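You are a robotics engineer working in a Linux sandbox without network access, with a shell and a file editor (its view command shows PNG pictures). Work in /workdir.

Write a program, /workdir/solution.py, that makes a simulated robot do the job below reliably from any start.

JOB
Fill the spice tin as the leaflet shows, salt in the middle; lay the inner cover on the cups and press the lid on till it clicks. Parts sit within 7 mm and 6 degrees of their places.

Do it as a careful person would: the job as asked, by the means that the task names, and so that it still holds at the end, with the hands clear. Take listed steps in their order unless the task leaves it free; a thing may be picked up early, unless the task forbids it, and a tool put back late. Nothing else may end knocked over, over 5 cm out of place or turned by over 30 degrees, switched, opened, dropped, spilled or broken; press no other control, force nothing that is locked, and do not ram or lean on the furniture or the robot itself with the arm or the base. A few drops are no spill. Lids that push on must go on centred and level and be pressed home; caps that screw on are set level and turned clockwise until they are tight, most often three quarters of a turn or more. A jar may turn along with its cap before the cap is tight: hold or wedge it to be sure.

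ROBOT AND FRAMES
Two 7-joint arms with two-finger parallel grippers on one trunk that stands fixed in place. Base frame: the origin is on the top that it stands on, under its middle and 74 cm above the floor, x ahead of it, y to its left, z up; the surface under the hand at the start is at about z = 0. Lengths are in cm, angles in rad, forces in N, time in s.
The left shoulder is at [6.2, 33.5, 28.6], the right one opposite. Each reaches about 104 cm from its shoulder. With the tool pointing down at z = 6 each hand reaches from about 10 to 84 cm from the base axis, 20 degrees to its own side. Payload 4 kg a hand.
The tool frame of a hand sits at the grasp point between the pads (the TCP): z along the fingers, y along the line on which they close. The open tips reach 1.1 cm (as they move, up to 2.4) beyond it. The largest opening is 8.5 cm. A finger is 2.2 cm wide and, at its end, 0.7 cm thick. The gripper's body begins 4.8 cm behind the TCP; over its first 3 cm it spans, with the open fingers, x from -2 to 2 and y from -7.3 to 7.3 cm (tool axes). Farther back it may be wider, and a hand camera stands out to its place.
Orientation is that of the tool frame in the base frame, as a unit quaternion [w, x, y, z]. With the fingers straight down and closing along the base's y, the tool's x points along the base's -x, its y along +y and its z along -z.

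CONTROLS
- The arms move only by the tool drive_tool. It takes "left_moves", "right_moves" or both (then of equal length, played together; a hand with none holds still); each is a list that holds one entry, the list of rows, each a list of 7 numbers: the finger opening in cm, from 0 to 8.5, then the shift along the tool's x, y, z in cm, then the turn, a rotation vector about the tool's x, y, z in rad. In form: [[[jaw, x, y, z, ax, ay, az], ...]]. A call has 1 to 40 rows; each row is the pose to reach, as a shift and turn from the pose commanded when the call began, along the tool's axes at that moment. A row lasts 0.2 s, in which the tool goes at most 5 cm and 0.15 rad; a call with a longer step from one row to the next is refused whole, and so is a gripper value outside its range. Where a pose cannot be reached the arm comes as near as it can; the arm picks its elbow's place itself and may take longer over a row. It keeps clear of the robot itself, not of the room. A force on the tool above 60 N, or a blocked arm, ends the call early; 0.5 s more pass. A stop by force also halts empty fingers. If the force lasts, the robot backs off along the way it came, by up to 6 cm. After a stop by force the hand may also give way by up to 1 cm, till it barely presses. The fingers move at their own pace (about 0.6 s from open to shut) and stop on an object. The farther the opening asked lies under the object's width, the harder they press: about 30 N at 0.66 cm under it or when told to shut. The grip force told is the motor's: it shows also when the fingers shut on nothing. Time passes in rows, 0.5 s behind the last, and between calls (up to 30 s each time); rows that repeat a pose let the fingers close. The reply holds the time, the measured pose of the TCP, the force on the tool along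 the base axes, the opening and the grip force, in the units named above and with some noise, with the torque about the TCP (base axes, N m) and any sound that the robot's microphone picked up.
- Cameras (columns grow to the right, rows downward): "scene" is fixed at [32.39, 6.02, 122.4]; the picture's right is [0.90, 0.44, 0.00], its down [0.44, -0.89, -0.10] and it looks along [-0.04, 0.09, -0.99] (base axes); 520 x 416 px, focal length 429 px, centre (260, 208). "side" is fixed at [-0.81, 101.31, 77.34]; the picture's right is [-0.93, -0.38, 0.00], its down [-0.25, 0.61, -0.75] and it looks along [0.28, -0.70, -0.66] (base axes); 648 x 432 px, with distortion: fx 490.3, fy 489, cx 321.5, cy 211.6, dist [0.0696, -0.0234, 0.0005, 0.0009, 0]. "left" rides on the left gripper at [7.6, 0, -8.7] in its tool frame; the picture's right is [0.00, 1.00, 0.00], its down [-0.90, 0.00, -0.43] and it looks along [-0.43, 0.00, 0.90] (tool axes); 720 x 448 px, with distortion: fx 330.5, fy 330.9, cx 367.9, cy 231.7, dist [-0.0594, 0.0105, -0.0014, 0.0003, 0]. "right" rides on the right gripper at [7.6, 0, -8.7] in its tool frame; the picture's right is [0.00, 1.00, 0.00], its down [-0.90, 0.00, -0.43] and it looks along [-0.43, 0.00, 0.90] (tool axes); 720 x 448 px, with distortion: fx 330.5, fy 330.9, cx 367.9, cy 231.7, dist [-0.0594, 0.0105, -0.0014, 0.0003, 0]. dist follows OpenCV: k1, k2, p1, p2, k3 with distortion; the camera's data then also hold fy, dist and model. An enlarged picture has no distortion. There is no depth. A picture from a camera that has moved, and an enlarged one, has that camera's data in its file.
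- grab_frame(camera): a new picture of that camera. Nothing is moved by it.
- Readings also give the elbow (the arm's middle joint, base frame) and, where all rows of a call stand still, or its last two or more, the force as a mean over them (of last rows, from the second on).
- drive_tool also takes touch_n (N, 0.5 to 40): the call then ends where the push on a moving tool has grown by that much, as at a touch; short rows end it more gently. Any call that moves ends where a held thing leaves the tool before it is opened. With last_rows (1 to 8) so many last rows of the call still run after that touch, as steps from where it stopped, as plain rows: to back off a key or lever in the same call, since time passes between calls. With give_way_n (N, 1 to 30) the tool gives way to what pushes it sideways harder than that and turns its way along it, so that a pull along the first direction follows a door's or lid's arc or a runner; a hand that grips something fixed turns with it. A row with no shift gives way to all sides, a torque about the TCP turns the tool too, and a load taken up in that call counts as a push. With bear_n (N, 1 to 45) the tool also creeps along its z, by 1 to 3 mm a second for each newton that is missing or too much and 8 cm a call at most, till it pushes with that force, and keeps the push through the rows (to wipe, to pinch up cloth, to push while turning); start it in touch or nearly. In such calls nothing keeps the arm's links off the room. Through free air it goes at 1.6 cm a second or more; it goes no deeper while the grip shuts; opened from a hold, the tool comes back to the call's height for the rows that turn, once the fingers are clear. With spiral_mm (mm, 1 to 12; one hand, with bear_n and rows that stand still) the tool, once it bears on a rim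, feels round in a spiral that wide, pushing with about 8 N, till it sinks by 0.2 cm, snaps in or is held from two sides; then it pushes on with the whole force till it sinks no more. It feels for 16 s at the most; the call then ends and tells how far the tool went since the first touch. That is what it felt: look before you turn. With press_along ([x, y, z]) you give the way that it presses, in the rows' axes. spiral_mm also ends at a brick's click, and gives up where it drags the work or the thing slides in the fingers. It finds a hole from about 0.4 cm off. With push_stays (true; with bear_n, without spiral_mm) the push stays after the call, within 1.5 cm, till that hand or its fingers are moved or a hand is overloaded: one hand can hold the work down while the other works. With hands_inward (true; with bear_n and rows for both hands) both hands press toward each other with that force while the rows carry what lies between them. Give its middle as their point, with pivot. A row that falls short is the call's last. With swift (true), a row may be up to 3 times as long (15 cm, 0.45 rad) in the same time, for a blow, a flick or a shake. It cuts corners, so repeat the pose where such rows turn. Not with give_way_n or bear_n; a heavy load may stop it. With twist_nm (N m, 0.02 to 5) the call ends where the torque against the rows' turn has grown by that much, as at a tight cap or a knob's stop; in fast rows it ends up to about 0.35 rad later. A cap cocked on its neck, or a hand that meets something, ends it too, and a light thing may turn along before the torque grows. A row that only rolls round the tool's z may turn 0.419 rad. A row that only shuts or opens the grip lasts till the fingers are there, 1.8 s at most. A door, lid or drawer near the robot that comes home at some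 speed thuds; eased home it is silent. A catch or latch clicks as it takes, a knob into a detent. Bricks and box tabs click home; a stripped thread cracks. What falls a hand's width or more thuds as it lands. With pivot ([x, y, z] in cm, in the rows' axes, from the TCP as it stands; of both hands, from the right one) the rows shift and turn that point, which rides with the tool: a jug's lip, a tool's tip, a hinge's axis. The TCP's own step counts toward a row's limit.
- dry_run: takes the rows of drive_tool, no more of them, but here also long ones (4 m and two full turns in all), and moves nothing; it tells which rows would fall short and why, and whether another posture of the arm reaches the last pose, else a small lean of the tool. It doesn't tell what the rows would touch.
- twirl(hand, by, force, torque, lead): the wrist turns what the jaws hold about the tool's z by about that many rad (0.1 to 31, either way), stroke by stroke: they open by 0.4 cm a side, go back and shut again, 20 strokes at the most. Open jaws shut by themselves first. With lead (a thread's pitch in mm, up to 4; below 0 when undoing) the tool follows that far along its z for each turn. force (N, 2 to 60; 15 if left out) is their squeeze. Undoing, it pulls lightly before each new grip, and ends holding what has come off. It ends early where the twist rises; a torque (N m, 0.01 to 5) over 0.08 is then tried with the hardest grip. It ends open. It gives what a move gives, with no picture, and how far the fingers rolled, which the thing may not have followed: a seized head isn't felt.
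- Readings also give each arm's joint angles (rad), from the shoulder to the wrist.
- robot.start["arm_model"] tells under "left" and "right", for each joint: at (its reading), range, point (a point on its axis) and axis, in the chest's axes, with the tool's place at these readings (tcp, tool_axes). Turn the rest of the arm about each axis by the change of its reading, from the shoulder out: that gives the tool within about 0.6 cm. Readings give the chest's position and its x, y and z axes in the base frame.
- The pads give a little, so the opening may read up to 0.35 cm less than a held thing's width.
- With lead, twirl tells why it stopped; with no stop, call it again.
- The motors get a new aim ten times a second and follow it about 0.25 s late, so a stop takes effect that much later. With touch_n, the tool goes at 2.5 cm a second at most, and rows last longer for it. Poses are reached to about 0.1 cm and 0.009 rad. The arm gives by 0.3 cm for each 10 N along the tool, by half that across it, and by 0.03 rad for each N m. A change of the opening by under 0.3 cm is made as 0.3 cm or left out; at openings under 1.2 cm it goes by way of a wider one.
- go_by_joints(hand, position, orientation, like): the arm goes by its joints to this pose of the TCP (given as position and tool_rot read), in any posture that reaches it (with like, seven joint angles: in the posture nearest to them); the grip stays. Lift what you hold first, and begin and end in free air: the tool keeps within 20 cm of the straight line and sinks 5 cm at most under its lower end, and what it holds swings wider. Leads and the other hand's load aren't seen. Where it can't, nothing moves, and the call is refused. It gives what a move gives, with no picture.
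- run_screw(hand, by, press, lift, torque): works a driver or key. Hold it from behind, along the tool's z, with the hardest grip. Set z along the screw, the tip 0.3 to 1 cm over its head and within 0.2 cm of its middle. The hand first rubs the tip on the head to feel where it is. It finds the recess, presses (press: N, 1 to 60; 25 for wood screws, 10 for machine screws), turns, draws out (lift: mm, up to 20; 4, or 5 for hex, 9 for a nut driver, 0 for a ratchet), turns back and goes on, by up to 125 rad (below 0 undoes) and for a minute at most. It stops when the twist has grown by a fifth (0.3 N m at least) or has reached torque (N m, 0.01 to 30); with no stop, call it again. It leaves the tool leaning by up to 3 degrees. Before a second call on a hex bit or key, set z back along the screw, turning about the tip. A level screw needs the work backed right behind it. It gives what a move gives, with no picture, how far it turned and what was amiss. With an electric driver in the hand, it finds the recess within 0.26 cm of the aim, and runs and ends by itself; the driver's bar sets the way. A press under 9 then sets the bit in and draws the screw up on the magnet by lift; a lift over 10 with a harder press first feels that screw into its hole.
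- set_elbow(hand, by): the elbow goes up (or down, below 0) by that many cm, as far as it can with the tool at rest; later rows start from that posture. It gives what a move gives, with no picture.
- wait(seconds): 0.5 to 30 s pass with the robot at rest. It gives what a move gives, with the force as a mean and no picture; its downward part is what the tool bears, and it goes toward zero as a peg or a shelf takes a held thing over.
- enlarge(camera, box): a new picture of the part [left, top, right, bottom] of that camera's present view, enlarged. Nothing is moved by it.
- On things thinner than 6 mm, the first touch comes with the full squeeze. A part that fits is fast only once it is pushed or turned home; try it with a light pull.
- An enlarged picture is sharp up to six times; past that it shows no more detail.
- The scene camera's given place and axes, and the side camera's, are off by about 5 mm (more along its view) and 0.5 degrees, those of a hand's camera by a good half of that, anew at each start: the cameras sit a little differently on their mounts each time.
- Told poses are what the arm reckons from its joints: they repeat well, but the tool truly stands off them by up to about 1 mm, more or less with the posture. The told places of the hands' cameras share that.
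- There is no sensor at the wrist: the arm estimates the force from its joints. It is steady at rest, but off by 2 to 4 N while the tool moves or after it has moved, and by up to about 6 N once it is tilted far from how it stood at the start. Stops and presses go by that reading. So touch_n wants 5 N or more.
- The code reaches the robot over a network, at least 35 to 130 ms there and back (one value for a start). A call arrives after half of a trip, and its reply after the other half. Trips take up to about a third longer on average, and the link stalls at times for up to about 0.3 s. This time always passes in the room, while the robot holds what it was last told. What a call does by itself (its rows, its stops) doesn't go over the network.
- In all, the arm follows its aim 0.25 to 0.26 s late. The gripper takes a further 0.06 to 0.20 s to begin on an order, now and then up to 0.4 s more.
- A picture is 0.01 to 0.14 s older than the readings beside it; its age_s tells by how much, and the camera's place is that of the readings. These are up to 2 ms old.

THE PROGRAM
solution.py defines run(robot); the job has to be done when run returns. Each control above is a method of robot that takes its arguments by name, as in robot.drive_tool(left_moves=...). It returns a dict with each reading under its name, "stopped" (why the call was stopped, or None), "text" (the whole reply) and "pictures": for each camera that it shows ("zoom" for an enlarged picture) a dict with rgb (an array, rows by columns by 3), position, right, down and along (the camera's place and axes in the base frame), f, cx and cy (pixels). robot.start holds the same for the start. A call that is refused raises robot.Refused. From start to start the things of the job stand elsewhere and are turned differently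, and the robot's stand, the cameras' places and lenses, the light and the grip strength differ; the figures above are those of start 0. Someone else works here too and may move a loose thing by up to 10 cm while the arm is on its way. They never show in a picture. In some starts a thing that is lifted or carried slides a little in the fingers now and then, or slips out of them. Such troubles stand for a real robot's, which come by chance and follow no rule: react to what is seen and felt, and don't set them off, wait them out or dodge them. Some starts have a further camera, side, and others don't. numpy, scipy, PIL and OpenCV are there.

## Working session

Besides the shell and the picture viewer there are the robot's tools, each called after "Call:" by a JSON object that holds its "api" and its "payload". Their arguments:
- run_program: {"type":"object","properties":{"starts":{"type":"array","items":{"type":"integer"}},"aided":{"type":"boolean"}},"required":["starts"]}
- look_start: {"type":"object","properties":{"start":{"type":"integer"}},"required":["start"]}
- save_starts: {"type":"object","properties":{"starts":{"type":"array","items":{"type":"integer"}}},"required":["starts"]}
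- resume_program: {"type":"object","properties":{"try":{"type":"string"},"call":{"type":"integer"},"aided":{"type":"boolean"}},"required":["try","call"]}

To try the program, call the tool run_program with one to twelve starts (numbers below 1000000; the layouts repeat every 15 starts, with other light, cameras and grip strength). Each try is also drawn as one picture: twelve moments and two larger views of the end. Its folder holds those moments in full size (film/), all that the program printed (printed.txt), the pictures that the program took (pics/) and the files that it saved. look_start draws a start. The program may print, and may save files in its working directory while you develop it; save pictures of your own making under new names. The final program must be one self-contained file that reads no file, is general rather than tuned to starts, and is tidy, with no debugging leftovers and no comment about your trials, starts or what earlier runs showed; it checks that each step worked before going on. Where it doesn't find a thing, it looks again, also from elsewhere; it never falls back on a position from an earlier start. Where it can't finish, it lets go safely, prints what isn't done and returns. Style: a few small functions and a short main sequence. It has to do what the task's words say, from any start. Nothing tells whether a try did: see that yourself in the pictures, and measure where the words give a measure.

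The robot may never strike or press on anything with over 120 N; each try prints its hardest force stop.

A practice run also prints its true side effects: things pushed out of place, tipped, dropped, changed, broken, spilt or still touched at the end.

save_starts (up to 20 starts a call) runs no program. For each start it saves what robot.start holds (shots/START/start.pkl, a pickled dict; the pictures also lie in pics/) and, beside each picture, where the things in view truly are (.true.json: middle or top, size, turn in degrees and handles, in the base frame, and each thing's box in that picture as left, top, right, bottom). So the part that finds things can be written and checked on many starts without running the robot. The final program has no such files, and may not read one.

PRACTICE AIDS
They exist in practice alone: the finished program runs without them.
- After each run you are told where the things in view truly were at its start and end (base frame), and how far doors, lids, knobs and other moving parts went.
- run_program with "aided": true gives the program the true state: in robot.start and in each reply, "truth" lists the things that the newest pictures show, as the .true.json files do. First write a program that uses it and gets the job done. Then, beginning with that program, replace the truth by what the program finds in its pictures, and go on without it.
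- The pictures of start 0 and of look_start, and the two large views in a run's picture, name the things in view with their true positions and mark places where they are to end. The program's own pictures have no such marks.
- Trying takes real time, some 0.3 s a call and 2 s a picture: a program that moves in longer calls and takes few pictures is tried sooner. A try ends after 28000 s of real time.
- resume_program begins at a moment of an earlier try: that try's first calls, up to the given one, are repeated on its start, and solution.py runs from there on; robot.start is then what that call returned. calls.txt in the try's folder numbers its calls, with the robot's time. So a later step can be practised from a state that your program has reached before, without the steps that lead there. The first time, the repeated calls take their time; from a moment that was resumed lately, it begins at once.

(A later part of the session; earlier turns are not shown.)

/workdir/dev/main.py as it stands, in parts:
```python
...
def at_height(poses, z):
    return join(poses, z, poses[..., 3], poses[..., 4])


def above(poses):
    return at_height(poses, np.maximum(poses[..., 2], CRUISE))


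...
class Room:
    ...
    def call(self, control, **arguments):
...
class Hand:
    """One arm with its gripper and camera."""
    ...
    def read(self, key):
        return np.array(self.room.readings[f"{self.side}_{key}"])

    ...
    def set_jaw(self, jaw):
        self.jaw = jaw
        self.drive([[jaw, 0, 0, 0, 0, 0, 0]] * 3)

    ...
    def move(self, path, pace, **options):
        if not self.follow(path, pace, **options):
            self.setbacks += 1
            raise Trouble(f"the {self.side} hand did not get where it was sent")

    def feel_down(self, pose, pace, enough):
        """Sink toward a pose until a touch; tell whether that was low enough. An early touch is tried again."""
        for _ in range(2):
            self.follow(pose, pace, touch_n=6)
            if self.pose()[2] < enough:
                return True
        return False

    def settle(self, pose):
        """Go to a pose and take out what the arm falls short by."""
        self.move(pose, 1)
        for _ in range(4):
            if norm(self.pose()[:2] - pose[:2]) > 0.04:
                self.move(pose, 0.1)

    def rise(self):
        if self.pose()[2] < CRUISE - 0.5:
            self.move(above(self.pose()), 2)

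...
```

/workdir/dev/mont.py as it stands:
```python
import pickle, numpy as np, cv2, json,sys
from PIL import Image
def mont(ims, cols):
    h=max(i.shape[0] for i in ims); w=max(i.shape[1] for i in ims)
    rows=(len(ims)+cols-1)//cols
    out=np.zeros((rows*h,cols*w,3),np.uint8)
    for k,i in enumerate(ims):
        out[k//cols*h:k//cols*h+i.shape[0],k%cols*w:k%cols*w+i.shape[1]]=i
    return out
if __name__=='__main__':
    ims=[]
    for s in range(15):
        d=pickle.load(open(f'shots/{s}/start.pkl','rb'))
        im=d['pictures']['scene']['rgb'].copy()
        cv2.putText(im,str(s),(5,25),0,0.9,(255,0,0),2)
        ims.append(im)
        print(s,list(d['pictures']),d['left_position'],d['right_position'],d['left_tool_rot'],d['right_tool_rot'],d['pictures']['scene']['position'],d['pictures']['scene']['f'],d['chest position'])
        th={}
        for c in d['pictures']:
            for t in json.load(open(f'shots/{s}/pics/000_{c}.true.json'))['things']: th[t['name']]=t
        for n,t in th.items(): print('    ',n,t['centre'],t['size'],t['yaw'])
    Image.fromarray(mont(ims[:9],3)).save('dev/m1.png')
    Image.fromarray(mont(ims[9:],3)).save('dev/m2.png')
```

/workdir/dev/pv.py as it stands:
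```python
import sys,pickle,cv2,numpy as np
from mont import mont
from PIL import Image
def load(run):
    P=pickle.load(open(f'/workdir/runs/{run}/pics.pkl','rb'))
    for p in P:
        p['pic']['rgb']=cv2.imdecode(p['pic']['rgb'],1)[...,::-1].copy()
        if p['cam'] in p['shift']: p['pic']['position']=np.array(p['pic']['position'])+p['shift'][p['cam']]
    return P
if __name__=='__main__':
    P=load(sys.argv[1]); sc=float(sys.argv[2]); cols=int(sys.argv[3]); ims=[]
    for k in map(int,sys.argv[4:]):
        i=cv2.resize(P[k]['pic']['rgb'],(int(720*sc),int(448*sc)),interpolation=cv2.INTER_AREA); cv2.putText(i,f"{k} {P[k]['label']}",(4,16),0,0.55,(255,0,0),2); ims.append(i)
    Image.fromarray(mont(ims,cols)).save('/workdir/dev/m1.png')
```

```bash
cd /workdir; cat > dev/lg.sh <<'E'
#!/bin/bash
# lg.sh run t0 t1 : compact log
awk -v a=$2 -v b=$3 '$1+0>=a && $1+0<=b' /workdir/runs/$1/log.txt | sed -e 's/calibrate<calibrate/cal/; s/slide_cup<slide_cup/slide/; s/ gf [0-9.]*//; s/  */ /g' | cut -c1-${4:-200}
E
chmod +x dev/lg.sh; dev/lg.sh 020_start8 175 240 260 | grep -v "FIT" | awk '!/DRY/ || c++<5'; echo; dev/lg.sh 020_start5 120 165 260 | grep -v FIT;  echo; dev/lg.sh 020_start5 325 390 260 | grep -v FIT
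```

```text
 176.4 #96 pick_up right [17.07 -2.41 14.42 1.31 0. ] w 5.67 F [-0.5 -0.3 -0.3] q [ 1.4 0.3 0.2 2.1 -0.1 0.7 0.2] el 1 
 179.2 #98 set_into_tin right [28.35 14.38 14.49 1.05 -0. ] w 5.67 F [ 0. 0.9 -0.5] q [ 1.3 0.7 0.3 1.5 -0.2 1. 0.1] el 3 
 179.2 #99 pic 25 right set_into_tin
 182.3 #100 set_into_tin right [28.31 14.19 11.31 1.05 -0. ] w 5.67 F [0.7 1.8 2.2] q [ 1.3 0.7 0.3 1.5 -0.2 0.9 0.1] el 4 
 186.6 #101 set_into_tin right [28.25 14.28 7.09 1.04 0. ] w 5.67 F [-0.5 1. 1.2] q [ 1.3 0.8 0.2 1.6 -0.2 0.9 0.1] el 3 
 188.0 #102 let_go<set_into_tin right [28.25 14.28 7.1 1.04 -0. ] w 6.28 F [-0.5 0.9 1.8] q [ 1.3 0.8 0.2 1.6 -0.2 0.9 0.1] el 3 
 190.0 #103 let_go<set_into_tin right [28.32 14.34 14.55 1.04 -0. ] w 6.28 F [1.2 0.8 0.7] q [ 1.3 0.7 0.3 1.5 -0.2 1. 0.1] el 4 
 191.9 #105 inspect right [31.41 19.48 16.94 1.04 0. ] w 8.47 F [ 0.2 -0.3 1. ] q [ 1.2 0.8 0.3 1.2 -0.2 1.2 0.1] el 3 
 191.9 #106 pic 26 right inspect
 191.9 PLACED cumin seen [-0.05 0.08] true [0. 0.09]
 191.9 DRY pick_up right hand would fall short: row 23, 24, 25, 26 (row 23: the arm would meet the other arm; short by 0.9 cm and 0.035 rad; another posture of the arm reaches the last pose)
 191.9 DRY pick_up right hand would fall short: row 23, 24, 25, 26 (row 23: the arm would meet the other arm; short by 0.9 cm and 0.017 rad; another posture of the arm reaches the last pose)
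 191.9 DRY pick_up right hand would fall short: row 23, 24, 25, 26 (row 23: the arm would meet the other arm; short by 0.9 cm and 0.035 rad; another posture of the arm reaches the last pose)
 191.9 DRY pick_up right hand would fall short: row 23, 24, 25, 26 (row 23: the arm would meet the other arm; short by 0.9 cm and 0.052 rad; another posture of the arm reaches the last pose)
 191.9 DRY pick_up right hand would fall short: row 23, 24, 25, 26 (row 23: the arm would meet the other arm; short by 0.9 cm and 0.052 rad; another posture of the arm reaches the last pose)
 191.9 TROUBLE pick_up the right hand finds no way
 191.9 TROUBLE pick_up the right hand finds no way
 205.6 #132 park<pick_up right [ 34.3 -33.04 20.13 0. 0. ] w 7.47 F [2. 1.6 1. ] q [ 0.7 0.1 0.7 2.2 -0.1 0.9 0.1] el 2 
 209.2 #134 pick_up left [20.1 34.48 14.36 0.78 0.49] w 7.53 F [ 0.9 -2.3 0.7] q [ 0.2 0.4 0.9 2.4 -0.4 1.1 0.1] el -9 
 209.2 #135 pic 27 left pick_up
 212.7 #136 pick_up left [18.99 34.37 8.65 0.78 0.51] w 7.53 F [ 0.2 -2.4 -0.6] q [ 0.1 0.6 0.8 2.4 -0.5 0.9 0.4] el -11 
 212.7 #137 pic 28 left pick_up
 215.3 #138 pick_up left [18.91 34.4 5.14 0.79 0.5 ] w 7.53 F [ 1.1 -4.4 0.1] q [ 0. 0.7 0.7 2.5 -0.7 0.8 0.5] el -12 
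 217.0 #139 pick_up left [18.96 34.41 5.16 0.78 0.5 ] w 5.67 F [ 1.2 -2.9 0.8] q [ 0. 0.7 0.7 2.5 -0.7 0.8 0.5] el -12 
 217.0 #140 pic 29 left pick_up
 219.4 #141 pick_up left [19.01 34.4 14.47 0.79 0.49] w 5.67 F [ 1.7 -3.2 -0.9] q [ 0.2 0.3 0.9 2.4 -0.4 1.1 0.2] el -9 
 221.8 #143 set_down left [20.6 34.29 14.46 0.52 0.5 ] w 5.67 F [ 0.8 -5. -2.4] q [ 0.3 0.4 0.8 2.3 -0.3 1.1 0.2] el -9 
 223.8 #144 set_down left [20.5 34.31 7.65 0.53 0.5 ] w 5.67 F [ 1.3 -3.5 -0.2] q [ 0.2 0.6 0.7 2.4 -0.5 0.9 0.4] el -11 
 227.5 #145 set_down left [20.56 34.34 5.18 0.52 0.5 ] w 5.67 F [-0.2 -3.1 -0.3] q [ 0.2 0.7 0.6 2.4 -0.6 0.8 0.5] el -11 ['stopped in row 15 (left hand): the force on the tool changed by as much as was asked; the commanded pose now l']
 228.9 #146 let_go<set_down left [20.56 34.34 5.18 0.52 0.5 ] w 6.28 F [-0.2 -3.2 -0.2] q [ 0.2 0.7 0.6 2.4 -0.6 0.8 0.5] el -11 
 231.1 #147 let_go<set_down left [20.6 34.3 14.51 0.52 0.5 ] w 6.28 F [ 2.2 -3.4 0.3] q [ 0.3 0.4 0.8 2.3 -0.3 1.1 0.2] el -9 
 233.2 #149 pick_up left [21.11 34.82 14.49 0.79 0.51] w 7.47 F [ 0.3 -3.3 -1.1] q [ 0.2 0.4 0.9 2.3 -0.4 1.1 0.2] el -10 
 233.2 #150 pic 30 left pick_up
 236.8 #151 pick_up left [20.35 34.49 8.58 0.79 0.5 ] w 7.47 F [ 1.2 -3.4 -0.4] q [ 0.1 0.6 0.8 2.4 -0.6 0.9 0.4] el -12 
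 236.8 #152 pic 31 left pick_up
 239.4 #153 pick_up left [20.39 34.47 5.12 0.79 0.5 ] w 7.47 F [-0.4 -2.1 -0.9] q [ 0. 0.7 0.7 2.4 -0.7 0.8 0.5] el -12 

 122.7 #61 set_into_tin left [27.94 8.22 11.3 -0.81 0. ] w 5.7 F [-0.5 0.2 0.5] q [ 0.6 0.4 -0.3 2.2 0.2 0.6 -0.2] el 5 
 127.0 #62 set_into_tin left [27.88 8.28 7.07 -0.8 -0. ] w 5.7 F [-0.6 0.2 1. ] q [ 0.7 0.5 -0.2 2.2 0.3 0.5 -0.3] el 4 
 128.3 #63 let_go<set_into_tin left [27.88 8.29 7.08 -0.8 -0. ] w 6.33 F [-0.7 0.3 1.6] q [ 0.7 0.5 -0.2 2.2 0.3 0.5 -0.3] el 4 
 130.3 #64 let_go<set_into_tin left [27.92 8.26 14.53 -0.81 -0.01] w 6.33 F [ 0. -0.2 0.4] q [ 0.6 0.3 -0.3 2.1 0.2 0.7 -0.2] el 4 
 132.2 #66 inspect left [23.76 12.65 17. -0.78 0. ] w 8.51 F [-1.3 -0.6 0.6] q [ 0.5 0.1 -0.4 2.2 0.1 0.8 -0.2] el 2 
 132.2 #67 pic 16 left inspect
 132.2 PLACED chilli seen [-0.08 0.15] true [-0.05 0.13]
 138.2 #69 park<pick_up left [25.55 63.31 20.14 1. 0. ] w 8.51 F [-2.1 -0.5 -0.1] q [-0.6 0.3 0.5 2. -0.1 1. 0.2] el -4 
 138.2 DRY pick_up right hand would fall short: row 9, 24, 25, 26 (row 9: the arm would meet the robot's body; short by 0.9 cm and 0.07 rad; another posture of the arm reaches the last pose)
 138.2 DRY pick_up right hand would fall short: row 11, 23, 24, 25, 26 (row 11: the arm would meet the robot's body; short by 1.2 cm and 0.157 rad; another posture of the arm reaches the last pose)
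 138.2 TROUBLE pick_up the right hand finds no way
 145.5 #73 pick_up left [20.64 23.54 16.96 -0.64 0.17] w 7.51 F [-0.1 -0.9 2.3] q [ 0.3 0. -0.3 2.4 0. 0.9 0. ] el 1 
 150.1 #74 pick_up left [ 2.41 15.49 14.53 -2.62 0.35] w 7.51 F [-0.3 -0.2 0.6] q [ 1.3 0.3 -0.9 2.3 0.5 1. 0. ] el 10 
 150.1 #75 pic 17 left pick_up
 153.6 #76 pick_up left [ 2.05 15.57 8.75 -2.61 0.35] w 7.51 F [-0.4 0.1 2.3] q [ 1.5 0.5 -0.8 2.4 0.7 0.8 -0.2] el 12 
 153.6 #77 pic 18 left pick_up
 156.0 #78 pick_up left [ 2.01 15.6 5.14 -2.62 0.35] w 7.51 F [-0.9 0.3 1.4] q [ 1.6 0.6 -0.7 2.4 0.8 0.7 -0.4] el 12 
 157.6 #79 pick_up left [ 2.01 15.59 5.17 -2.62 0.35] w 5.62 F [-0.3 0.4 2. ] q [ 1.6 0.6 -0.7 2.4 0.8 0.7 -0.4] el 12 
 157.6 #80 pic 19 left pick_up
 160.0 #81 pick_up left [ 1.95 15.53 14.56 -2.62 0.35] w 5.62 F [-0.2 -0.4 -0.4] q [ 1.3 0.3 -0.9 2.3 0.5 1. 0. ] el 10 
 164.5 #83 set_down left [14.27 -1.39 14.5 -1.05 0.35] w 5.62 F [ 0.8 -0.1 0.2] q [ 1. 0.6 -0.4 1.7 0.1 1.2 -0.4] el 7 

 326.6 #165 set_into_tin left [25.44 18.4 11.24 -1.86 -0. ] w 5.7 F [ 0.8 -1.4 -0.1] q [ 0.3 0.2 -0.4 2.4 0.2 0.5 1. ] el 4 
 330.6 #166 set_into_tin left [25.3 18.43 7.11 -1.85 -0. ] w 5.7 F [-1.1 0.5 1.6] q [ 0.4 0.4 -0.3 2.5 0.4 0.3 0.8] el 4 
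 332.0 #167 let_go<set_into_tin left [25.3 18.43 7.11 -1.86 -0. ] w 6.33 F [-1.1 0.7 2.2] q [ 0.4 0.4 -0.3 2.5 0.4 0.3 0.8] el 4 
 334.0 #168 let_go<set_into_tin left [25.34 18.38 14.5 -1.86 -0. ] w 6.33 F [-1.5 0. -0.3] q [ 0.2 0.1 -0.5 2.4 0.1 0.7 1.1] el 3 
 337.3 #170 inspect left [23.77 12.62 16.96 -0.78 0. ] w 8.51 F [ 0.8 -0.5 0.3] q [ 0.5 0.1 -0.4 2.2 0.1 0.8 -0.2] el 3 
 337.3 #171 pic 39 left inspect
 337.3 PLACED mustard seen [-0.05 0.02] true [-0.07 0.04]
 342.9 #173 park<pick_up left [25.54 63.39 19.89 1. 0.01] w 8.51 F [-0.1 -0.4 -0.3] q [-0.6 0.3 0.5 2. -0.2 1. 0.2] el -4 
 342.9 TROUBLE pick_up the right hand finds no way
 342.9 TROUBLE pick_up the right hand finds no way
 351.1 #175 pick_up left [19.28 34.58 14.44 0. 0.5 ] w 7.51 F [0.3 1.1 0.3] q [-0. 0.3 0.1 2.3 0. 1. 0. ] el 0 
 351.1 #176 pic 40 left pick_up
 354.5 #177 pick_up left [18.97 35.01 8.54 -0. 0.5 ] w 7.51 F [-1.3 0.7 1.4] q [-0. 0.5 0.1 2.4 0. 0.8 0.1] el -1 
 354.5 #178 pic 41 left pick_up
 357.0 #179 pick_up left [18.95 35.08 5.07 0. 0.5 ] w 7.51 F [-0.2 -1.3 1.9] q [-0. 0.6 0.1 2.4 0. 0.6 0.1] el -1 
 358.6 #180 pick_up left [18.94 35.13 5.22 0. 0.5 ] w 5.7 F [ 1.2 -0.9 2. ] q [-0. 0.6 0.1 2.4 0. 0.6 0.1] el -1 
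 358.6 #181 pic 42 left pick_up
 360.9 #182 pick_up left [18.98 35.18 14.5 0.01 0.5 ] w 5.7 F [-0.6 0.9 -0.7] q [-0. 0.3 0.1 2.3 0. 1. 0.1] el -0 
 362.9 #184 set_down left [20.62 33.95 14.41 -0. 0.5 ] w 5.7 F [ 0. 0.7 -0.1] q [0. 0.3 0.1 2.3 0. 1. 0.1] el -0 
 364.9 #185 set_down left [20.67 34.03 7.66 0. 0.5 ] w 5.7 F [-0.4 1.3 0. ] q [ 0. 0.5 0.1 2.3 -0. 0.8 0.1] el -1 
 368.3 #186 set_down left [20.72 34.01 5.22 -0. 0.5 ] w 5.7 F [ 0. 0.1 -0.1] q [ 0. 0.6 0.1 2.4 -0. 0.7 0.1] el -0 ['stopped in row 14 (left hand): the force on the tool changed by as much as was asked; the commanded pose now l']
 369.7 #187 let_go<set_down left [20.71 34.01 5.22 -0. 0.5 ] w 6.33 F [-0.1 0.2 0.1] q [ 0. 0.6 0.1 2.4 -0. 0.7 0.1] el -0 
 371.9 #188 let_go<set_down left [20.72 33.94 14.57 -0.01 0.5 ] w 6.33 F [-1.2 0.5 -0.8] q [0. 0.3 0.1 2.3 0. 1. 0. ] el -0 
 373.8 #190 pick_up left [21.07 33.98 14.4 -0. 0.35] w 7.47 F [-1.2 -0.6 0.2] q [0. 0.2 0.1 2.4 0. 0.9 0. ] el -0 
 373.8 #191 pic 43 left pick_up
 377.2 #192 pick_up left [20.46 34.03 8.73 0. 0.35] w 7.47 F [0.9 0.1 1. ] q [ 0. 0.4 0.1 2.5 -0. 0.7 0.1] el -0 
 377.2 #193 pic 44 left pick_up
 379.8 #194 pick_up left [20.39 34.09 5.23 0. 0.35] w 7.47 F [-1. -0.3 -0.4] q [-0. 0.5 0.1 2.5 -0. 0.5 0.1] el -0 
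 381.4 #195 pick_up left [20.38 34.09 5.25 0. 0.35] w 5.62 F [-1.5 -0.4 0.6] q [-0. 0.5 0.1 2.5 -0. 0.5 0.1] el -0 
 381.4 #196 pic 45 left pick_up
 383.7 #197 pick_up left [20.41 34.13 14.53 0. 0.35] w 5.62 F [-1.7 -0.5 -1.1] q [0. 0.2 0.1 2.4 0. 0.9 0.1] el 0 
 385.5 #199 set_down left [23.49 32.95 14.45 -0.01 0.35] w 5.62 F [-1.6 0.1 -0.2] q [ 0. 0.2 0.1 2.3 -0. 1. 0. ] el 0 
 387.5 #200 set_down left [23.43 33. 7.69 0.01 0.35] w 5.62 F [-1.3 1. -0.5] q [ 0. 0.4 0.1 2.4 -0. 0.7 0. ] el -0 
```

```bash
cd /workdir; dev/lg.sh 020_start3 140 190 170 | sed 's/ q \[[^]]*\]//' | grep -v "park"; echo ...; dev/lg.sh 020_start3 290 345 170 | sed 's/ q \[[^]]*\]//' | grep -v "FIT inspect \(cor\|chi\|tur\|cum\)"; grep "CAL\|PLACED" runs/020_start3/log.txt
```

```text
 142.8 #81 set_into_tin right [37.08 19.85 11.21 0. 0. ] w 5.61 F [-0.7 -0.5 0.1] el 6 
 146.8 #82 set_into_tin right [37.12 19.97 7.1 0. 0. ] w 5.61 F [ 0.1 -0.2 0. ] el 6 
 148.1 #83 let_go<set_into_tin right [37.12 19.96 7.09 0. 0. ] w 6.24 F [ 0.1 -0.1 0.7] el 6 
 150.1 #84 let_go<set_into_tin right [37.16 19.99 14.57 -0. 0.01] w 6.24 F [-1.1 -0.2 -1.1] el 6 
 153.2 #86 inspect right [31.16 20.06 16.94 1.05 -0. ] w 8.51 F [ 0.3 0.6 -1.5] el 3 
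 153.2 #87 pic 23 right inspect
 153.2 FIT inspect tin [31.17 20.01] dr -0.01 q 0.80 moved 0.07 err [0.07 0.11]
 153.2 FIT inspect coriander [34.26 25.07] dr -0.00 q 0.85 moved 0.03 err [0.06 0.07]
 153.2 FIT inspect chilli [37.17 20.17] dr -0.00 q 0.81 moved 0.33 err [0.07 0.07]
 153.2 SLIDE chilli [0. 0.33]
 157.0 #89 slide right [37.15 20.1 14.51 0.03 0. ] w 1.45 F [-0.5 0.4 -0.2] el 6 
 158.8 #90 slide right [37.17 20.18 8.63 0.02 -0. ] w 1.45 F [0.7 1.1 0. ] el 6 
 161.3 #91 slide right [37.18 20.2 6.66 0.02 0. ] w 1.45 F [0.3 0.2 0.7] el 6 
 162.7 #92 slide right [37.17 20.19 6.62 0.03 0. ] w 3.53 F [-0.1 0.4 -0.3] el 6 
 164.4 #93 slide right [37.22 19.59 6.69 0.03 -0. ] w 3.53 F [ 0. 0.8 -1.6] el 6 
 165.9 #94 slide right [37.22 19.61 6.7 0.03 -0. ] w 2.01 F [ 0. 0.8 -1.1] el 6 
 167.9 #95 slide right [37.19 19.67 14.52 0.02 -0.01] w 2.01 F [-0.4 -0.2 -1.6] el 6 
 171.1 #97 inspect right [31.17 20. 16.98 1.05 -0. ] w 8.51 F [-0.6 -0.1 -1.2] el 3 
 171.1 #98 pic 24 right inspect
 171.1 FIT inspect tin [31.27 20. ] dr -0.02 q 0.80 moved 0.14 err [0.07 0.1 ]
 171.1 FIT inspect coriander [34.34 25.1 ] dr -0.01 q 0.90 moved 0.04 err [0.04 0. ]
 171.1 FIT inspect chilli [37.3 19.7] dr -0.01 q 0.86 moved 0.13 err [0.1 0.1]
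 171.1 PLACED chilli seen [ 0.03 -0.3 ] true [ 0. -0.3]
 182.7 #102 pick_up left [21.62 4.19 14.51 -1.05 0. ] w 7.52 F [-1. -0.2 -0.7] el 8 
 182.7 #103 pic 25 left pick_up
 182.7 FIT pick_up turmeric [22.54 4.24] dr 0.01 q 1.00 moved 0.09 err [0.14 0.04]
 186.4 #104 pick_up left [22.57 4.21 8.73 -1.05 -0. ] w 7.52 F [-0.3 -0.1 0.3] el 9 
 186.4 #105 pic 26 left pick_up
 186.4 FIT pick_up turmeric [22.48 4.2 ] dr 0.01 q 0.89 moved 0.13 err [0.08 0. ]
 188.8 #106 pick_up left [22.45 4.2 5.38 -1.05 -0. ] w 7.52 F [-1.2 0.8 -0.1] el 8 
...
 291.1 #169 pick_up left [29.05 44.15 8.78 0.78 0. ] w 7.52 F [-0.3 -0.3 2.1] el -1 
 291.1 #170 pic 41 left pick_up
 291.1 FIT pick_up mustard [29.11 44.08] dr -0.01 q 0.92 moved 0.16 err [ 0.11 -0.02]
 293.6 #171 pick_up left [29.12 44.14 5.27 0.78 0. ] w 7.52 F [-0.1 0.8 1.7] el -1 
 295.1 #172 pick_up left [29.13 44.14 5.29 0.78 0. ] w 5.64 F [0.1 0.7 2.4] el -1 
 295.1 #173 pic 42 left pick_up
 295.1 FIT pick_up mustard [29.14 44.03] dr -0.00 q 0.97 moved 0.06 err [ 0.04 -0.07]
 297.4 #174 pick_up left [29.07 44.08 14.56 0.79 0. ] w 5.64 F [-1.8 -0.3 -1.4] el -0 
 302.0 #176 set_into_tin left [28.27 25.17 14.46 -1.05 0. ] w 5.64 F [-0.8 -0.2 -0.2] el 2 
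 302.0 #177 pic 43 left set_into_tin
 302.0 FIT set_into_tin mustard [28.31 25.2 ] dr 0.00 q 1.00 moved 0.15 err [ 0.01 -0. ]
 302.0 FIT set_into_tin tin [31.3 19.97] dr -0.03 q 0.53 moved 0.06 err [0.1 0.07]
 305.2 #178 set_into_tin left [28.58 25.29 11.18 -1.05 0. ] w 5.64 F [-0.8 -1.2 -1.5] el 3 
 309.1 #179 set_into_tin left [28.57 25.27 7.06 -1.05 0. ] w 5.64 F [-1.1 -0.4 1.3] el 3 
 310.4 #180 let_go<set_into_tin left [28.57 25.26 7.07 -1.05 0. ] w 6.27 F [-1.1 -0.2 2. ] el 3 
 312.4 #181 let_go<set_into_tin left [28.58 25.27 14.58 -1.05 -0. ] w 6.27 F [-0.5 -0.9 -0.6] el 2 
 314.8 #183 inspect left [31.31 19.98 16.94 -0.52 -0. ] w 8.48 F [-0.8 -0.6 -1. ] el 2 
 314.8 #184 pic 44 left inspect
 314.8 FIT inspect tin [31.31 19.98] dr -0.01 q 0.87 moved 0.06 err [0.11 0.08]
 314.8 FIT inspect fennel [25.4 20.17] dr 0.01 q 1.00 moved 0.01 err [0.1 0.07]
 314.8 FIT inspect mustard [28.69 25.36] dr 0.01 q 1.00 moved 0.25 err [0.09 0.06]
 314.8 SLIDE mustard [0.26 0.11]
 318.0 #186 slide left [28.62 25.4 14.48 -1.07 -0. ] w 1.52 F [-1.3 -1.2 -0.3] el 2 
 319.8 #187 slide left [28.75 25.33 8.71 -1.08 0.01] w 1.52 F [ 0.8 0.2 -0.1] el 3 
 322.3 #188 slide left [28.68 25.34 6.65 -1.07 -0. ] w 1.52 F [-2. -0.5 1. ] el 3 
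 323.9 #189 slide left [28.68 25.34 6.67 -1.07 -0. ] w 3.46 F [-2.1 -0.2 1.5] el 3 
 325.6 #190 slide left [28.3 25.17 6.64 -1.07 -0. ] w 3.46 F [-1.1 -0.5 3. ] el 3 
 327.1 #191 slide left [28.26 25.14 6.72 -1.07 -0. ] w 2.01 F [0.3 0.8 3.5] el 3 
 329.1 #192 slide left [28.21 25.15 14.36 -1.07 0. ] w 1.95 F [-1.2 -0.4 -1.1] el 2 
 331.6 #194 inspect left [31.39 19.97 17.03 -0.52 0. ] w 8.51 F [-0.2 0.5 -0.6] el 2 
 331.6 #195 pic 45 left inspect
 331.6 FIT inspect tin [31.31 19.98] dr -0.01 q 0.89 moved 0.14 err [0.11 0.08]
 331.6 FIT inspect fennel [25.3 20.02] dr 0.01 q 0.96 moved 0.18 err [0.1 0.02]
 331.6 FIT inspect mustard [27.98 25.01] dr 0.01 q 0.99 moved 0.36 err [0.08 0.01]
 331.6 SLIDE mustard [-0.38 -0.16]
 337.5 #197 park<slide left [15.71 67.75 19.96 1.3 -0. ] w 8.51 F [ 0.2 -1.3 -0.3] el -4 
 343.3 #199 slide right [27.62 24.9 14.36 2.16 0.01] w 1.52 F [ 1.5 -0.6 0.3] el -3 
  38.0 CAL right [-0.06  0.08  0.45]
  56.2 CAL left [ 0.21 -0.36 -0.11]
 105.7 PLACED coriander seen [ 0.07 -0.16] true [ 0.1 -0.1]
 171.1 PLACED chilli seen [ 0.03 -0.3 ] true [ 0.  -0.3]
 207.9 PLACED turmeric seen [-0.2  -0.07] true [-0.2  -0.01]
 240.1 PLACED cumin seen [-0.03  0.19] true [-0.   0.2]
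 279.3 PLACED fennel seen [0.08 0.21] true [0.1 0.2]
 432.3 PLACED mustard seen [-0.04  0.01] true [0.   0.01]
 489.0 PLACED salt seen [0.1  0.28] true [0.1 0.2]
```

```bash
cd /workdir; dev/lg.sh 020_start2 160 290 190 | sed 's/ q \[[^]]*\]//' | grep -v "park"| grep -v "FIT inspect \(cor\|chi\)"
```

```text
 160.4 #87 pick_up right [12.94 11.3 14.43 1.31 0. ] w 7.52 F [ 0.8 -3.1 0.3] el 1 
 160.4 #88 pic 21 right pick_up
 160.4 FIT pick_up turmeric [12.8 11.3] dr 0.00 q 0.94 moved 0.13 err [0. 0.]
 163.9 #89 pick_up right [12.79 11.24 8.84 1.31 -0. ] w 7.52 F [ 0.4 -2.2 0.6] el 1 
 163.9 #90 pic 22 right pick_up
 163.9 FIT pick_up turmeric [12.81 11.36] dr -0.01 q 0.98 moved 0.09 err [0.01 0.06]
 166.6 #91 pick_up right [12.86 11.42 5.31 1.31 -0. ] w 7.52 F [ 0.1 -1.2 2.7] el 0 
 168.2 #92 pick_up right [12.86 11.44 5.34 1.31 -0. ] w 5.63 F [ 0.9 -0.6 2.1] el 1 
 168.2 #93 pic 23 right pick_up
 168.2 FIT pick_up turmeric [12.83 11.31] dr -0.01 q 0.99 moved 0.06 err [0.03 0.01]
 170.6 #94 pick_up right [12.83 11.37 14.5 1.31 0. ] w 5.63 F [ 1. -1. 0.] el 1 
 173.2 #96 set_into_tin right [32.25 14.29 14.54 2.04 0. ] w 4.72 F [ 0.3 -1.6 1.4] el -2 ['stopped in row 9 (right hand): the held thing left the tool; the 
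 173.2 TROUBLE set_into_tin the turmeric is not in the fingers
 184.0 #100 find left [29.76 14.84 19.99 -0.65 -0. ] w 8.51 F [-0.4 1.2 -1. ] el 2 
 184.0 #101 pic 24 scene find
 184.0 #102 pic 25 left find
 189.3 #104 find left [44.66 11.92 20.01 -0.5 0. ] w 8.51 F [-0.1 -0.2 -1.3] el 2 
 189.3 #105 pic 26 scene find
 189.3 #106 pic 27 left find
 200.7 #110 find right [35.22 0.13 19.98 0.84 0. ] w 8.51 F [ 1. -3.1 1.2] el 1 
 200.7 #111 pic 28 scene find
 200.7 #112 pic 29 right find
 211.4 #116 find left [36.13 31.58 20.14 -0.05 0. ] w 8.51 F [-1.1 0.5 -0.1] el 0 
 211.4 #117 pic 30 scene find
 211.4 #118 pic 31 left find
 223.0 #122 inspect right [31.14 19.6 16.89 1.04 0. ] w 8.51 F [ 1.3 -0.5 1.7] el -0 
 223.0 #123 pic 32 right inspect
 223.0 FIT inspect tin [30.94 19.66] dr -0.01 q 0.84 moved 0.08 err [0.04 0.06]
 223.0 FIT inspect turmeric [29.11 15.98] dr 0.06 q 0.71 moved 0.36 err [0.81 1.28]
 223.0 SLIDE turmeric [-4.63 1.63]
 225.9 #125 slide right [29.18 15.95 14.49 1.11 -0. ] w 1.52 F [ 1. -1. 0.9] el -1 
 227.7 #126 slide right [29.14 15.99 8.67 1.11 -0. ] w 1.52 F [ 0.2 -0.6 0.6] el -1 
 230.3 #127 slide right [29.16 16.11 6.89 1.11 -0.01] w 1.52 F [-0.1 -0.9 6.2] el -0 
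 232.4 #128 slide right [29.17 16.14 6.9 1.11 -0.01] w 3.65 F [ 0.7 -0.6 2.2] el -0 
 237.8 #129 slide right [30.97 19.75 6.35 1.11 0. ] w 3.52 F [ 0.7 -1.4 1.7] el -1 
 239.2 #130 slide right [30.98 19.71 6.35 1.11 0.01] w 2.0 F [ 1.1 -1.6 1.3] el -1 
 241.6 #131 slide right [30.93 19.7 14.49 1.11 0.01] w 2.0 F [ 0.7 -2.7 -0.7] el -1 
 243.3 #133 inspect right [30.89 19.62 16.95 1.04 0. ] w 8.51 F [ 1.4 -0.8 2. ] el -0 
 243.3 #134 pic 33 right inspect
 243.3 FIT inspect tin [30.82 19.39] dr -0.01 q 0.80 moved 0.14 err [ 0.02 -0.01]
 243.3 FIT inspect turmeric [27.89 14.11] dr -0.00 q 0.83 moved 0.38 err [-0.01 0.01]
 243.3 SLIDE turmeric [-5.81 -0.02]
 246.0 #136 slide right [27.91 14.08 14.6 1.06 0. ] w 1.47 F [ 1.5 -0.6 1. ] el -1 
 247.8 #137 slide right [27.94 14.13 8.6 1.06 0. ] w 1.47 F [ 0.6 -0.3 0.7] el -1 
 250.4 #138 slide right [27.88 14.15 6.63 1.06 -0. ] w 1.47 F [ 0.3 -0.5 1. ] el -1 
 252.0 #139 slide right [27.87 14.15 6.65 1.07 -0. ] w 3.44 F [ 0.1 -0.3 2.3] el -1 
 259.6 #140 slide right [30.92 19.5 6.63 1.06 0. ] w 3.39 F [ 0.7 -3.1 2.6] el -0 
 261.3 #141 slide right [30.9 19.56 6.7 1.06 -0. ] w 1.95 F [ 0.2 -3. 1.9] el -0 
 263.3 #142 slide right [30.85 19.63 14.48 1.06 -0. ] w 1.95 F [ 1.2 -1.6 0.3] el -0 
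 265.2 #144 inspect right [30.87 19.32 16.96 1.05 -0. ] w 8.51 F [-0.2 -1.4 0.3] el -0 
 265.2 #145 pic 34 right inspect
 265.2 FIT inspect tin [30.81 19.4 ] dr -0.01 q 0.82 moved 0.04 err [0.01 0. ]
 265.2 FIT inspect turmeric [31.22 19.41] dr -0.01 q 0.84 moved 0.32 err [0.02 0.01]
 265.2 SLIDE turmeric [-2.48 5.27]
 269.4 #147 slide right [31.19 19.43 14.49 2.07 -0. ] w 1.47 F [ 0.7 -1.6 0.5] el -4 
 271.2 #148 slide right [31.24 19.42 8.65 2.07 0. ] w 1.47 F [ 0.4 -1.8 1.2] el -4 
 273.8 #149 slide right [31.18 19.42 6.64 2.08 0. ] w 1.47 F [ 1.7 -1.4 2.3] el -5 
 275.4 #150 slide right [31.18 19.43 6.64 2.08 0. ] w 3.44 F [ 1.7 -1.4 2.5] el -5 
 282.8 #151 slide right [33.76 13.95 6.61 2.07 -0. ] w 3.44 F [-0.5 -0.8 0.5] el -4 
 284.3 #152 slide right [33.78 13.96 6.66 2.07 -0. ] w 1.95 F [ 0.1 -1. 0.7] el -4 
 286.3 #153 slide right [33.74 13.9 14.52 2.07 -0. ] w 1.95 F [ 0.5 -0.6 0.1] el -4 
 289.8 #155 inspect right [30.82 19.41 16.95 1.05 0. ] w 8.51 F [ 0.8 -0.8 0.8] el -1 
 289.8 #156 pic 35 right inspect
 289.8 FIT inspect tin [32.09 19.01] dr -0.01 q 0.84 moved 0.03 err [-0.01 0.01]
 289.8 FIT inspect turmeric [34.71 13.76] dr 0.16 q 0.19 moved 0.39 err [ 1.21 -0.04]
```

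```bash
cd /workdir/dev; python3 pv.py 020_start2 0.6 3 25 27 31 32 33 35; grep -n "#134\|#133" ../runs/020_start2/log.txt | cut -c1-100; sed -n 130,137p ../runs/020_start2/calls.txt | cut -c1-150
```

```text
140: 243.3 #133 inspect right [30.89 19.62 16.95  1.04  0.  ] w 8.51 gf 0.0 F [ 1.4 -0.8  2. ] q [ 1
141: 243.3 #134 pic 33 right inspect
130 239.2 s drive_tool
131 241.6 s drive_tool
132 241.8 s dry_run
133 243.3 s drive_tool
134 243.4 s grab_frame
135 244.3 s dry_run
136 246.0 s drive_tool
137 247.8 s drive_tool
```

View /workdir/dev/m1.png

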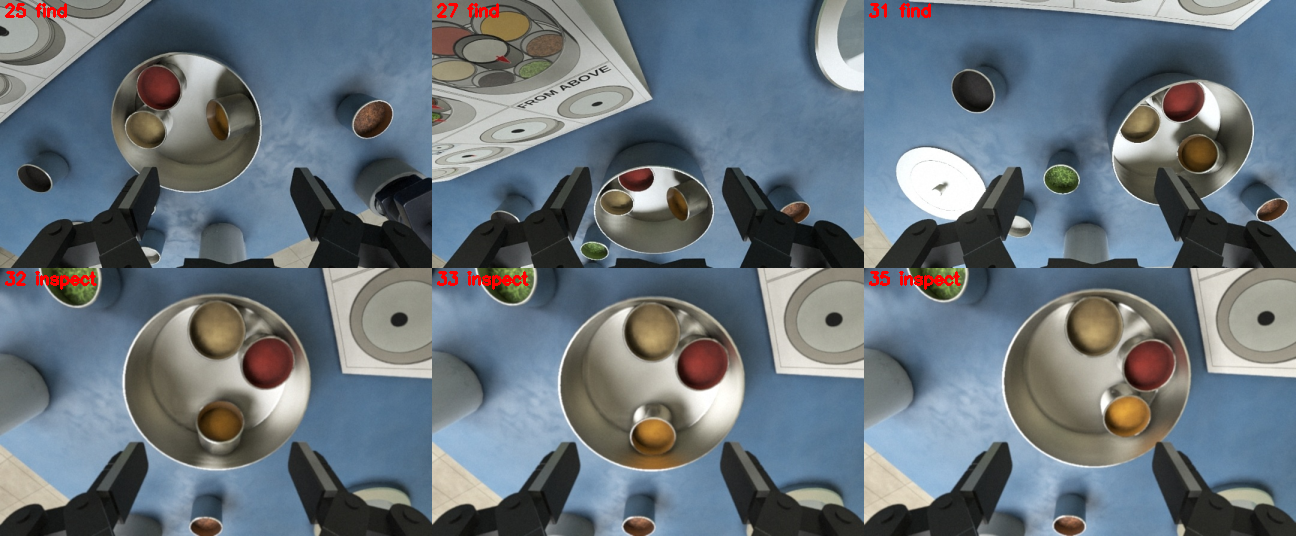

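```bash
cd /workdir; for r in runs/0*/; do if [ -f $r/log.txt ]; then grep -n "not in the fingers\|has slid" $r/log.txt | while IFS=: read n rest; do echo "== $r"; sed -n "$((n-7)),${n}p" $r/log.txt | grep -v "FIT\| pic " | sed 's/ q \[[^]]*\]//; s/ gf [0-9.]*//; s/  */ /g' | tail -4 | cut -c1-170; done; fi; done
```

```text
== runs/012_start0/
 66.8 #29 pick_up left [36.13 3.38 5.36 -0.79 -0. ] w 7.53 F [ 1. -1.1 -0.6] 
 68.3 #30 pick_up left [36.13 3.4 5.36 -0.79 -0. ] w 5.67 F [ 1.2 -0.5 0. ] 
 69.9 #32 pick_up left [36.12 3.35 11.03 -0.79 -0.01] w 4.72 F [-0.4 -0.2 -2.8] ['stopped in row 5 (left hand): the held thing left the tool; the commanded pose is now th
 69.9 TROUBLE pick_up the coriander is not in the fingers
== runs/012_start0/
 84.8 #43 pick_up left [36.15 3.43 5.29 -0.79 -0. ] w 7.53 F [-1. 0.2 0.3] 
 86.3 #44 pick_up left [36.16 3.42 5.29 -0.79 -0. ] w 5.67 F [-0.9 0.2 0.5] 
 88.0 #46 pick_up left [36.09 3.39 12.31 -0.79 0. ] w 4.72 F [-0.7 -1. -2.1] ['stopped in row 6 (left hand): the held thing left the tool; the commanded pose is now the m
 88.0 TROUBLE pick_up the coriander is not in the fingers
== runs/012_start0/
 137.7 #77 pick_up left [32.77 36.32 5.38 0.53 0. ] w 7.53 F [-2.1 -0.1 -0.9] 
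 139.7 #78 pick_up left [32.86 36.37 5.37 0.53 0. ] w 5.67 F [-1.5 0. -0.9] 
 141.5 #80 pick_up left [32.73 36.33 12.97 0.53 0. ] w 4.72 F [-0.4 -0.3 -1.6] ['stopped in row 7 (left hand): the held thing left the tool; the commanded pose is now the
 141.5 TROUBLE pick_up the chilli is not in the fingers
== runs/012_start0/
 545.0 #324 pick_up right [ 34.1 -23.24 4.42 0.26 -0. ] w 2.75 F [-0.8 -1.7 2. ] 
 547.5 #326 pick_up right [ 34.17 -23.24 14.5 0.26 -0. ] w 2.75 F [-1.1 -1.4 -3. ] 
 551.7 #328 set_into_tin right [27.53 20.61 14.3 1.31 0. ] w 2.75 F [-1. -1.2 -2.1] 
 551.7 TROUBLE set_into_tin the lid has slid in the fingers
== runs/012_start0/
 578.8 #345 pick_up right [25.95 -3.83 4.44 1.05 0. ] w 2.75 F [-1.2 -1.6 0.2] 
 581.3 #347 pick_up right [25.97 -3.8 14.48 1.05 0. ] w 2.75 F [-0.9 -1.2 -3.5] 
 584.4 #349 set_into_tin right [27.62 20.74 14.49 1.31 -0. ] w 2.75 F [-1.7 -1.7 -2.2] 
 584.4 TROUBLE set_into_tin the lid has slid in the fingers
== runs/016_start0/
 426.6 #245 pick_up right [ 34.21 -23.21 4.4 0.25 -0. ] w 2.75 F [-0.3 -1.3 0.6] 
 429.1 #247 pick_up right [ 34.2 -23.24 14.51 0.26 -0. ] w 2.75 F [-2.3 -2.2 -2.7] 
 431.9 #249 set_into_tin right [30.33 3.57 14.48 0.91 0. ] w 1.73 F [-1.4 -1. -2.2] ['heard: thud', 'stopped in row 10 (right hand): the held thing left the tool; the com
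 431.9 TROUBLE set_into_tin the lid is not in the fingers
== runs/020_start2/
 104.5 #53 pick_up left [34.44 35.1 5.28 0.78 0. ] w 5.6 F [0.9 1.2 1. ] el -1 
 106.9 #55 pick_up left [34.42 35.11 14.46 0.78 0. ] w 5.6 F [-0.2 0.7 -2.2] el -1 
 109.9 #57 set_into_tin left [36.97 19.65 14.49 0.01 0. ] w 5.6 F [ 0.3 1.3 -1.3] el 1 
 109.9 TROUBLE set_into_tin the chilli has slid in the fingers
== runs/020_start2/
 168.2 #92 pick_up right [12.86 11.44 5.34 1.31 -0. ] w 5.63 F [ 0.9 -0.6 2.1] el 1 
 170.6 #94 pick_up right [12.83 11.37 14.5 1.31 0. ] w 5.63 F [ 1. -1. 0.] el 1 
 173.2 #96 set_into_tin right [32.25 14.29 14.54 2.04 0. ] w 4.72 F [ 0.3 -1.6 1.4] el -2 ['stopped in row 9 (right hand): the held thing left the tool; the commanded pos
 173.2 TROUBLE set_into_tin the turmeric is not in the fingers
== runs/020_start3/
 65.9 #33 pick_up left [35.38 4.53 5.34 -0.78 -0. ] w 7.52 F [ 0.4 -1.5 0.5] el 8 
 67.5 #34 pick_up left [35.4 4.54 5.36 -0.78 0. ] w 5.64 F [ 0.3 -0.9 1.7] el 8 
 69.2 #36 pick_up left [35.36 4.49 12.6 -0.78 -0. ] w 4.72 F [-1. -0.3 -1.5] el 8 ['stopped in row 6 (left hand): the held thing left the tool; the commanded pose is now 
 69.2 TROUBLE pick_up the coriander is not in the fingers
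== runs/020_start7/
 115.8 #58 pick_up left [35.77 34.36 5.31 1.05 -0. ] w 7.52 F [-0.5 -0.2 1. ] el -1 
 117.4 #59 pick_up left [35.78 34.36 5.34 1.05 -0. ] w 5.62 F [-0.1 0.1 1.9] el -1 
 119.5 #61 pick_up left [35.75 34.34 14.18 1.05 -0. ] w 4.71 F [-0.2 -0.7 -0.1] el -1 ['stopped in row 8 (left hand): the held thing left the tool; the commanded pose is 
 119.5 TROUBLE pick_up the chilli is not in the fingers
== runs/020_start7/
 133.8 #71 pick_up left [38.35 33.96 5.29 0.78 -0. ] w 7.52 F [ 0.2 -1.9 0.2] el -1 
 135.4 #72 pick_up left [38.42 33.97 5.43 0.78 -0. ] w 5.66 F [-1.5 -0.5 1.2] el -1 
 137.2 #74 pick_up left [38.37 34.01 12.2 0.78 -0. ] w 4.71 F [ 0.1 -1.6 0.2] el -1 ['stopped in row 6 (left hand): the held thing left the tool; the commanded pose is no
 137.2 TROUBLE pick_up the chilli is not in the fingers
== runs/020_start7/
 305.9 #171 pick_up left [24.15 44.05 5.24 0.52 0.19] w 5.66 F [ 0.1 -0.6 3.6] el -1 
 308.3 #173 pick_up left [24.17 44.09 14.55 0.52 0.19] w 5.66 F [-0.9 -0.5 1.3] el -0 
 310.5 #175 set_down left [32.27 44.03 14.47 0.52 0.2 ] w 4.79 F [-1.5 -0.2 -0.2] el -1 ['heard: thud']
 310.5 TROUBLE set_down the mustard is not in the fingers
== runs/020_start7/
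 348.9 #201 pick_up left [32.04 43.97 5.38 0.53 0. ] w 5.59 F [ 0.2 -0.3 -0.1] el -0 
 351.2 #203 pick_up left [32.09 43.97 14.43 0.53 0. ] w 5.59 F [-0.9 0.4 -0.5] el -0 
 353.7 #205 set_into_tin left [31.62 36.14 14.51 -0.13 0. ] w 4.56 F [0.7 0.4 0.4] el 1 ['heard: thud', 'stopped in row 8 (left hand): the held thing left the tool; the c
 353.7 TROUBLE set_into_tin the mustard is not in the fingers
```

```bash
cd /workdir; cat > dev/raw.py <<'E'


# ---- raw test harness
np.set_printoptions(suppress=True, precision=2)
class RawRoom(Room):
    def __init__(self, robot):
        self.robot, self.readings, self.clicked, self.at, self.lost = robot, dict(robot.start), False, {}, set()
        if "right_position" not in self.readings: self.call("wait", seconds=0.5)
def raw_hand(robot, side):
    h = Hand.__new__(Hand); h.room = RawRoom(robot); h.side = side; h.load = None; h.jaw = 8.5; h.setbacks = 0; h.camera_shift = np.zeros(3)
    return h
def show(h, tag, what):
    r = h.room.call("grab_frame", camera=h.side)
    t = [(x["name"][:6], x["centre"], x["tilt"]) for x in r.get("truth", []) if any(w in x["name"] for w in what)]
    print(tag, h.pose(), "w", h.read("grip_width"), "gf", h.read("finger_force"), "F", h.read("wrist_force"), t)
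E
cat > dev/t1.py <<'E'
def run(robot):
    h = raw_hand(robot, "right"); W = ("turm", "tin")
    h.jaw = 1.5
    pose = np.array([27.9, 14.1, 6.65, 1.05, 0])
    h.move(above(pose), 3); h.settle(at_height(pose, 8.5)); h.feel_down(pose, 0.3, 7); show(h, "in", W)
    for j in (3.5, 3.9, 4.4):
        h.set_jaw(j); show(h, f"jaw {j}", W)
    h.move(at_height(pose, 12.5), 1); show(h, "up", W)
    goal = np.array([33.7, 14.15, 6.65, 2.07, 0])
    h.move(at_height(goal, 12.5), 1); show(h, "over", W)
    h.feel_down(goal, 0.3, 7); show(h, "down", W)
    h.set_jaw(2.8); show(h, "closed", W)
    h.rise(); show(h, "clear", W)
E
cat dev/main.py dev/raw.py dev/t1.py > solution.py
```

```text
(no output)
```

Call:
{"api": "resume_program", "payload": {"try": "020_start2", "call": 134, "aided": true}}

```text
start 2: the program ran to its end; ended at 272 s after 21 calls; force stops 0; side effects: none; picture: runs/021_start2/film.png
truly, at the start (base frame, cm): spice tin middle [30.9, 19.6, 3.7], turned -97.0 degrees; salt cup middle [14.9, 45.2, 2.3], turned -92.0 degrees; turmeric cup middle [12.8, 11.3, 2.3], turned -114.0 degrees; chilli cup middle [34.4, 35.1, 2.3], turned -100.0 degrees; coriander cup middle [38.5, 3.1, 2.3], turned -101.0 degrees; mustard seed cup middle [39.2, 46.1, 2.3], turned -106.0 degrees; fennel cup middle [25.1, 36.0, 2.3], turned -70.0 degrees; cumin cup middle [16.5, -0.7, 2.3], turned -99.0 degrees; inner cover middle [20.9, 60.0, 1.0], turned -98.0 degrees; window lid middle [40.5, -19.8, 1.9], turned -98.0 degrees; leaflet middle [57.4, 31.7, 13.3], turned -97.0 degrees
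truly, at the end (base frame, cm): spice tin middle [30.8, 19.4, 3.7], turned -97.0 degrees; salt cup middle [14.9, 45.2, 2.3], turned -92.0 degrees; turmeric cup middle [33.7, 14.2, 2.7], turned -25.0 degrees; chilli cup middle [36.8, 19.2, 2.7], turned -129.0 degrees; coriander cup middle [33.8, 24.5, 2.7], turned 4.0 degrees; mustard seed cup middle [39.2, 46.1, 2.3], turned -106.0 degrees; fennel cup middle [25.1, 36.0, 2.3], turned -70.0 degrees; cumin cup middle [16.5, -0.7, 2.3], turned -99.0 degrees; inner cover middle [20.9, 60.0, 1.0], turned -98.0 degrees; window lid middle [40.5, -19.8, 1.9], turned -98.0 degrees; leaflet middle [57.4, 31.7, 13.3], turned -97.0 degrees
in [27.91 14.08  6.68  1.05 -0.01] w 1.47 gf 0.0 F [-0.6  1.1  1.2] [('spice ', [30.8, 19.4, 3.7], 0), ('turmer', [27.9, 14.1, 2.7], 0)]
jaw 3.5 [27.9  14.07  6.67  1.05 -0.01] w 3.39 gf 0.0 F [-0.6  1.1  1.1] [('spice ', [30.8, 19.4, 3.7], 0), ('turmer', [27.9, 14.1, 2.7], 0)]
jaw 3.9 [27.9  14.06  6.64  1.05 -0.01] w 3.97 gf 0.1 F [-0.6  1.1  0.6] [('spice ', [30.8, 19.4, 3.7], 0), ('turmer', [27.9, 14.1, 2.7], 1)]
jaw 4.4 [27.91 14.07  6.62  1.05 -0.01] w 4.56 gf 0.0 F [-0.5  1.1  0.7] [('spice ', [30.8, 19.4, 3.7], 0), ('turmer', [27.9, 14.1, 2.8], 1)]
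up [27.9  14.14 12.59  1.05  0.  ] w 4.56 gf 0.0 F [ 0.9 -2.3  1. ] [('spice ', [30.8, 19.4, 3.7], 0), ('turmer', [27.9, 14.2, 8.7], 1)]
over [33.71 14.24 12.43  2.08 -0.  ] w 4.56 gf 0.0 F [ 1.  -1.2  1.6] [('spice ', [30.8, 19.4, 3.7], 0), ('turmer', [33.7, 14.3, 8.6], 1)]
down [33.74 14.09  6.6   2.07  0.  ] w 4.56 gf 0.1 F [ 2.6 -1.   1.6] [('spice ', [30.8, 19.4, 3.7], 0), ('turmer', [33.7, 14.1, 2.8], 1)]
closed [33.76 14.11  6.65  2.07  0.  ] w 2.8 gf 0.1 F [ 2.7 -0.8  1.8] [('spice ', [30.8, 19.4, 3.7], 0), ('turmer', [33.7, 14.2, 2.7], 0)]
clear [33.69 14.06 14.54  2.07  0.  ] w 2.8 gf 0.1 F [ 0.3 -0.9  0.2] [('spice ', [30.8, 19.4, 3.7], 0), ('turmer', [33.7, 14.2, 2.7], 0)]
```

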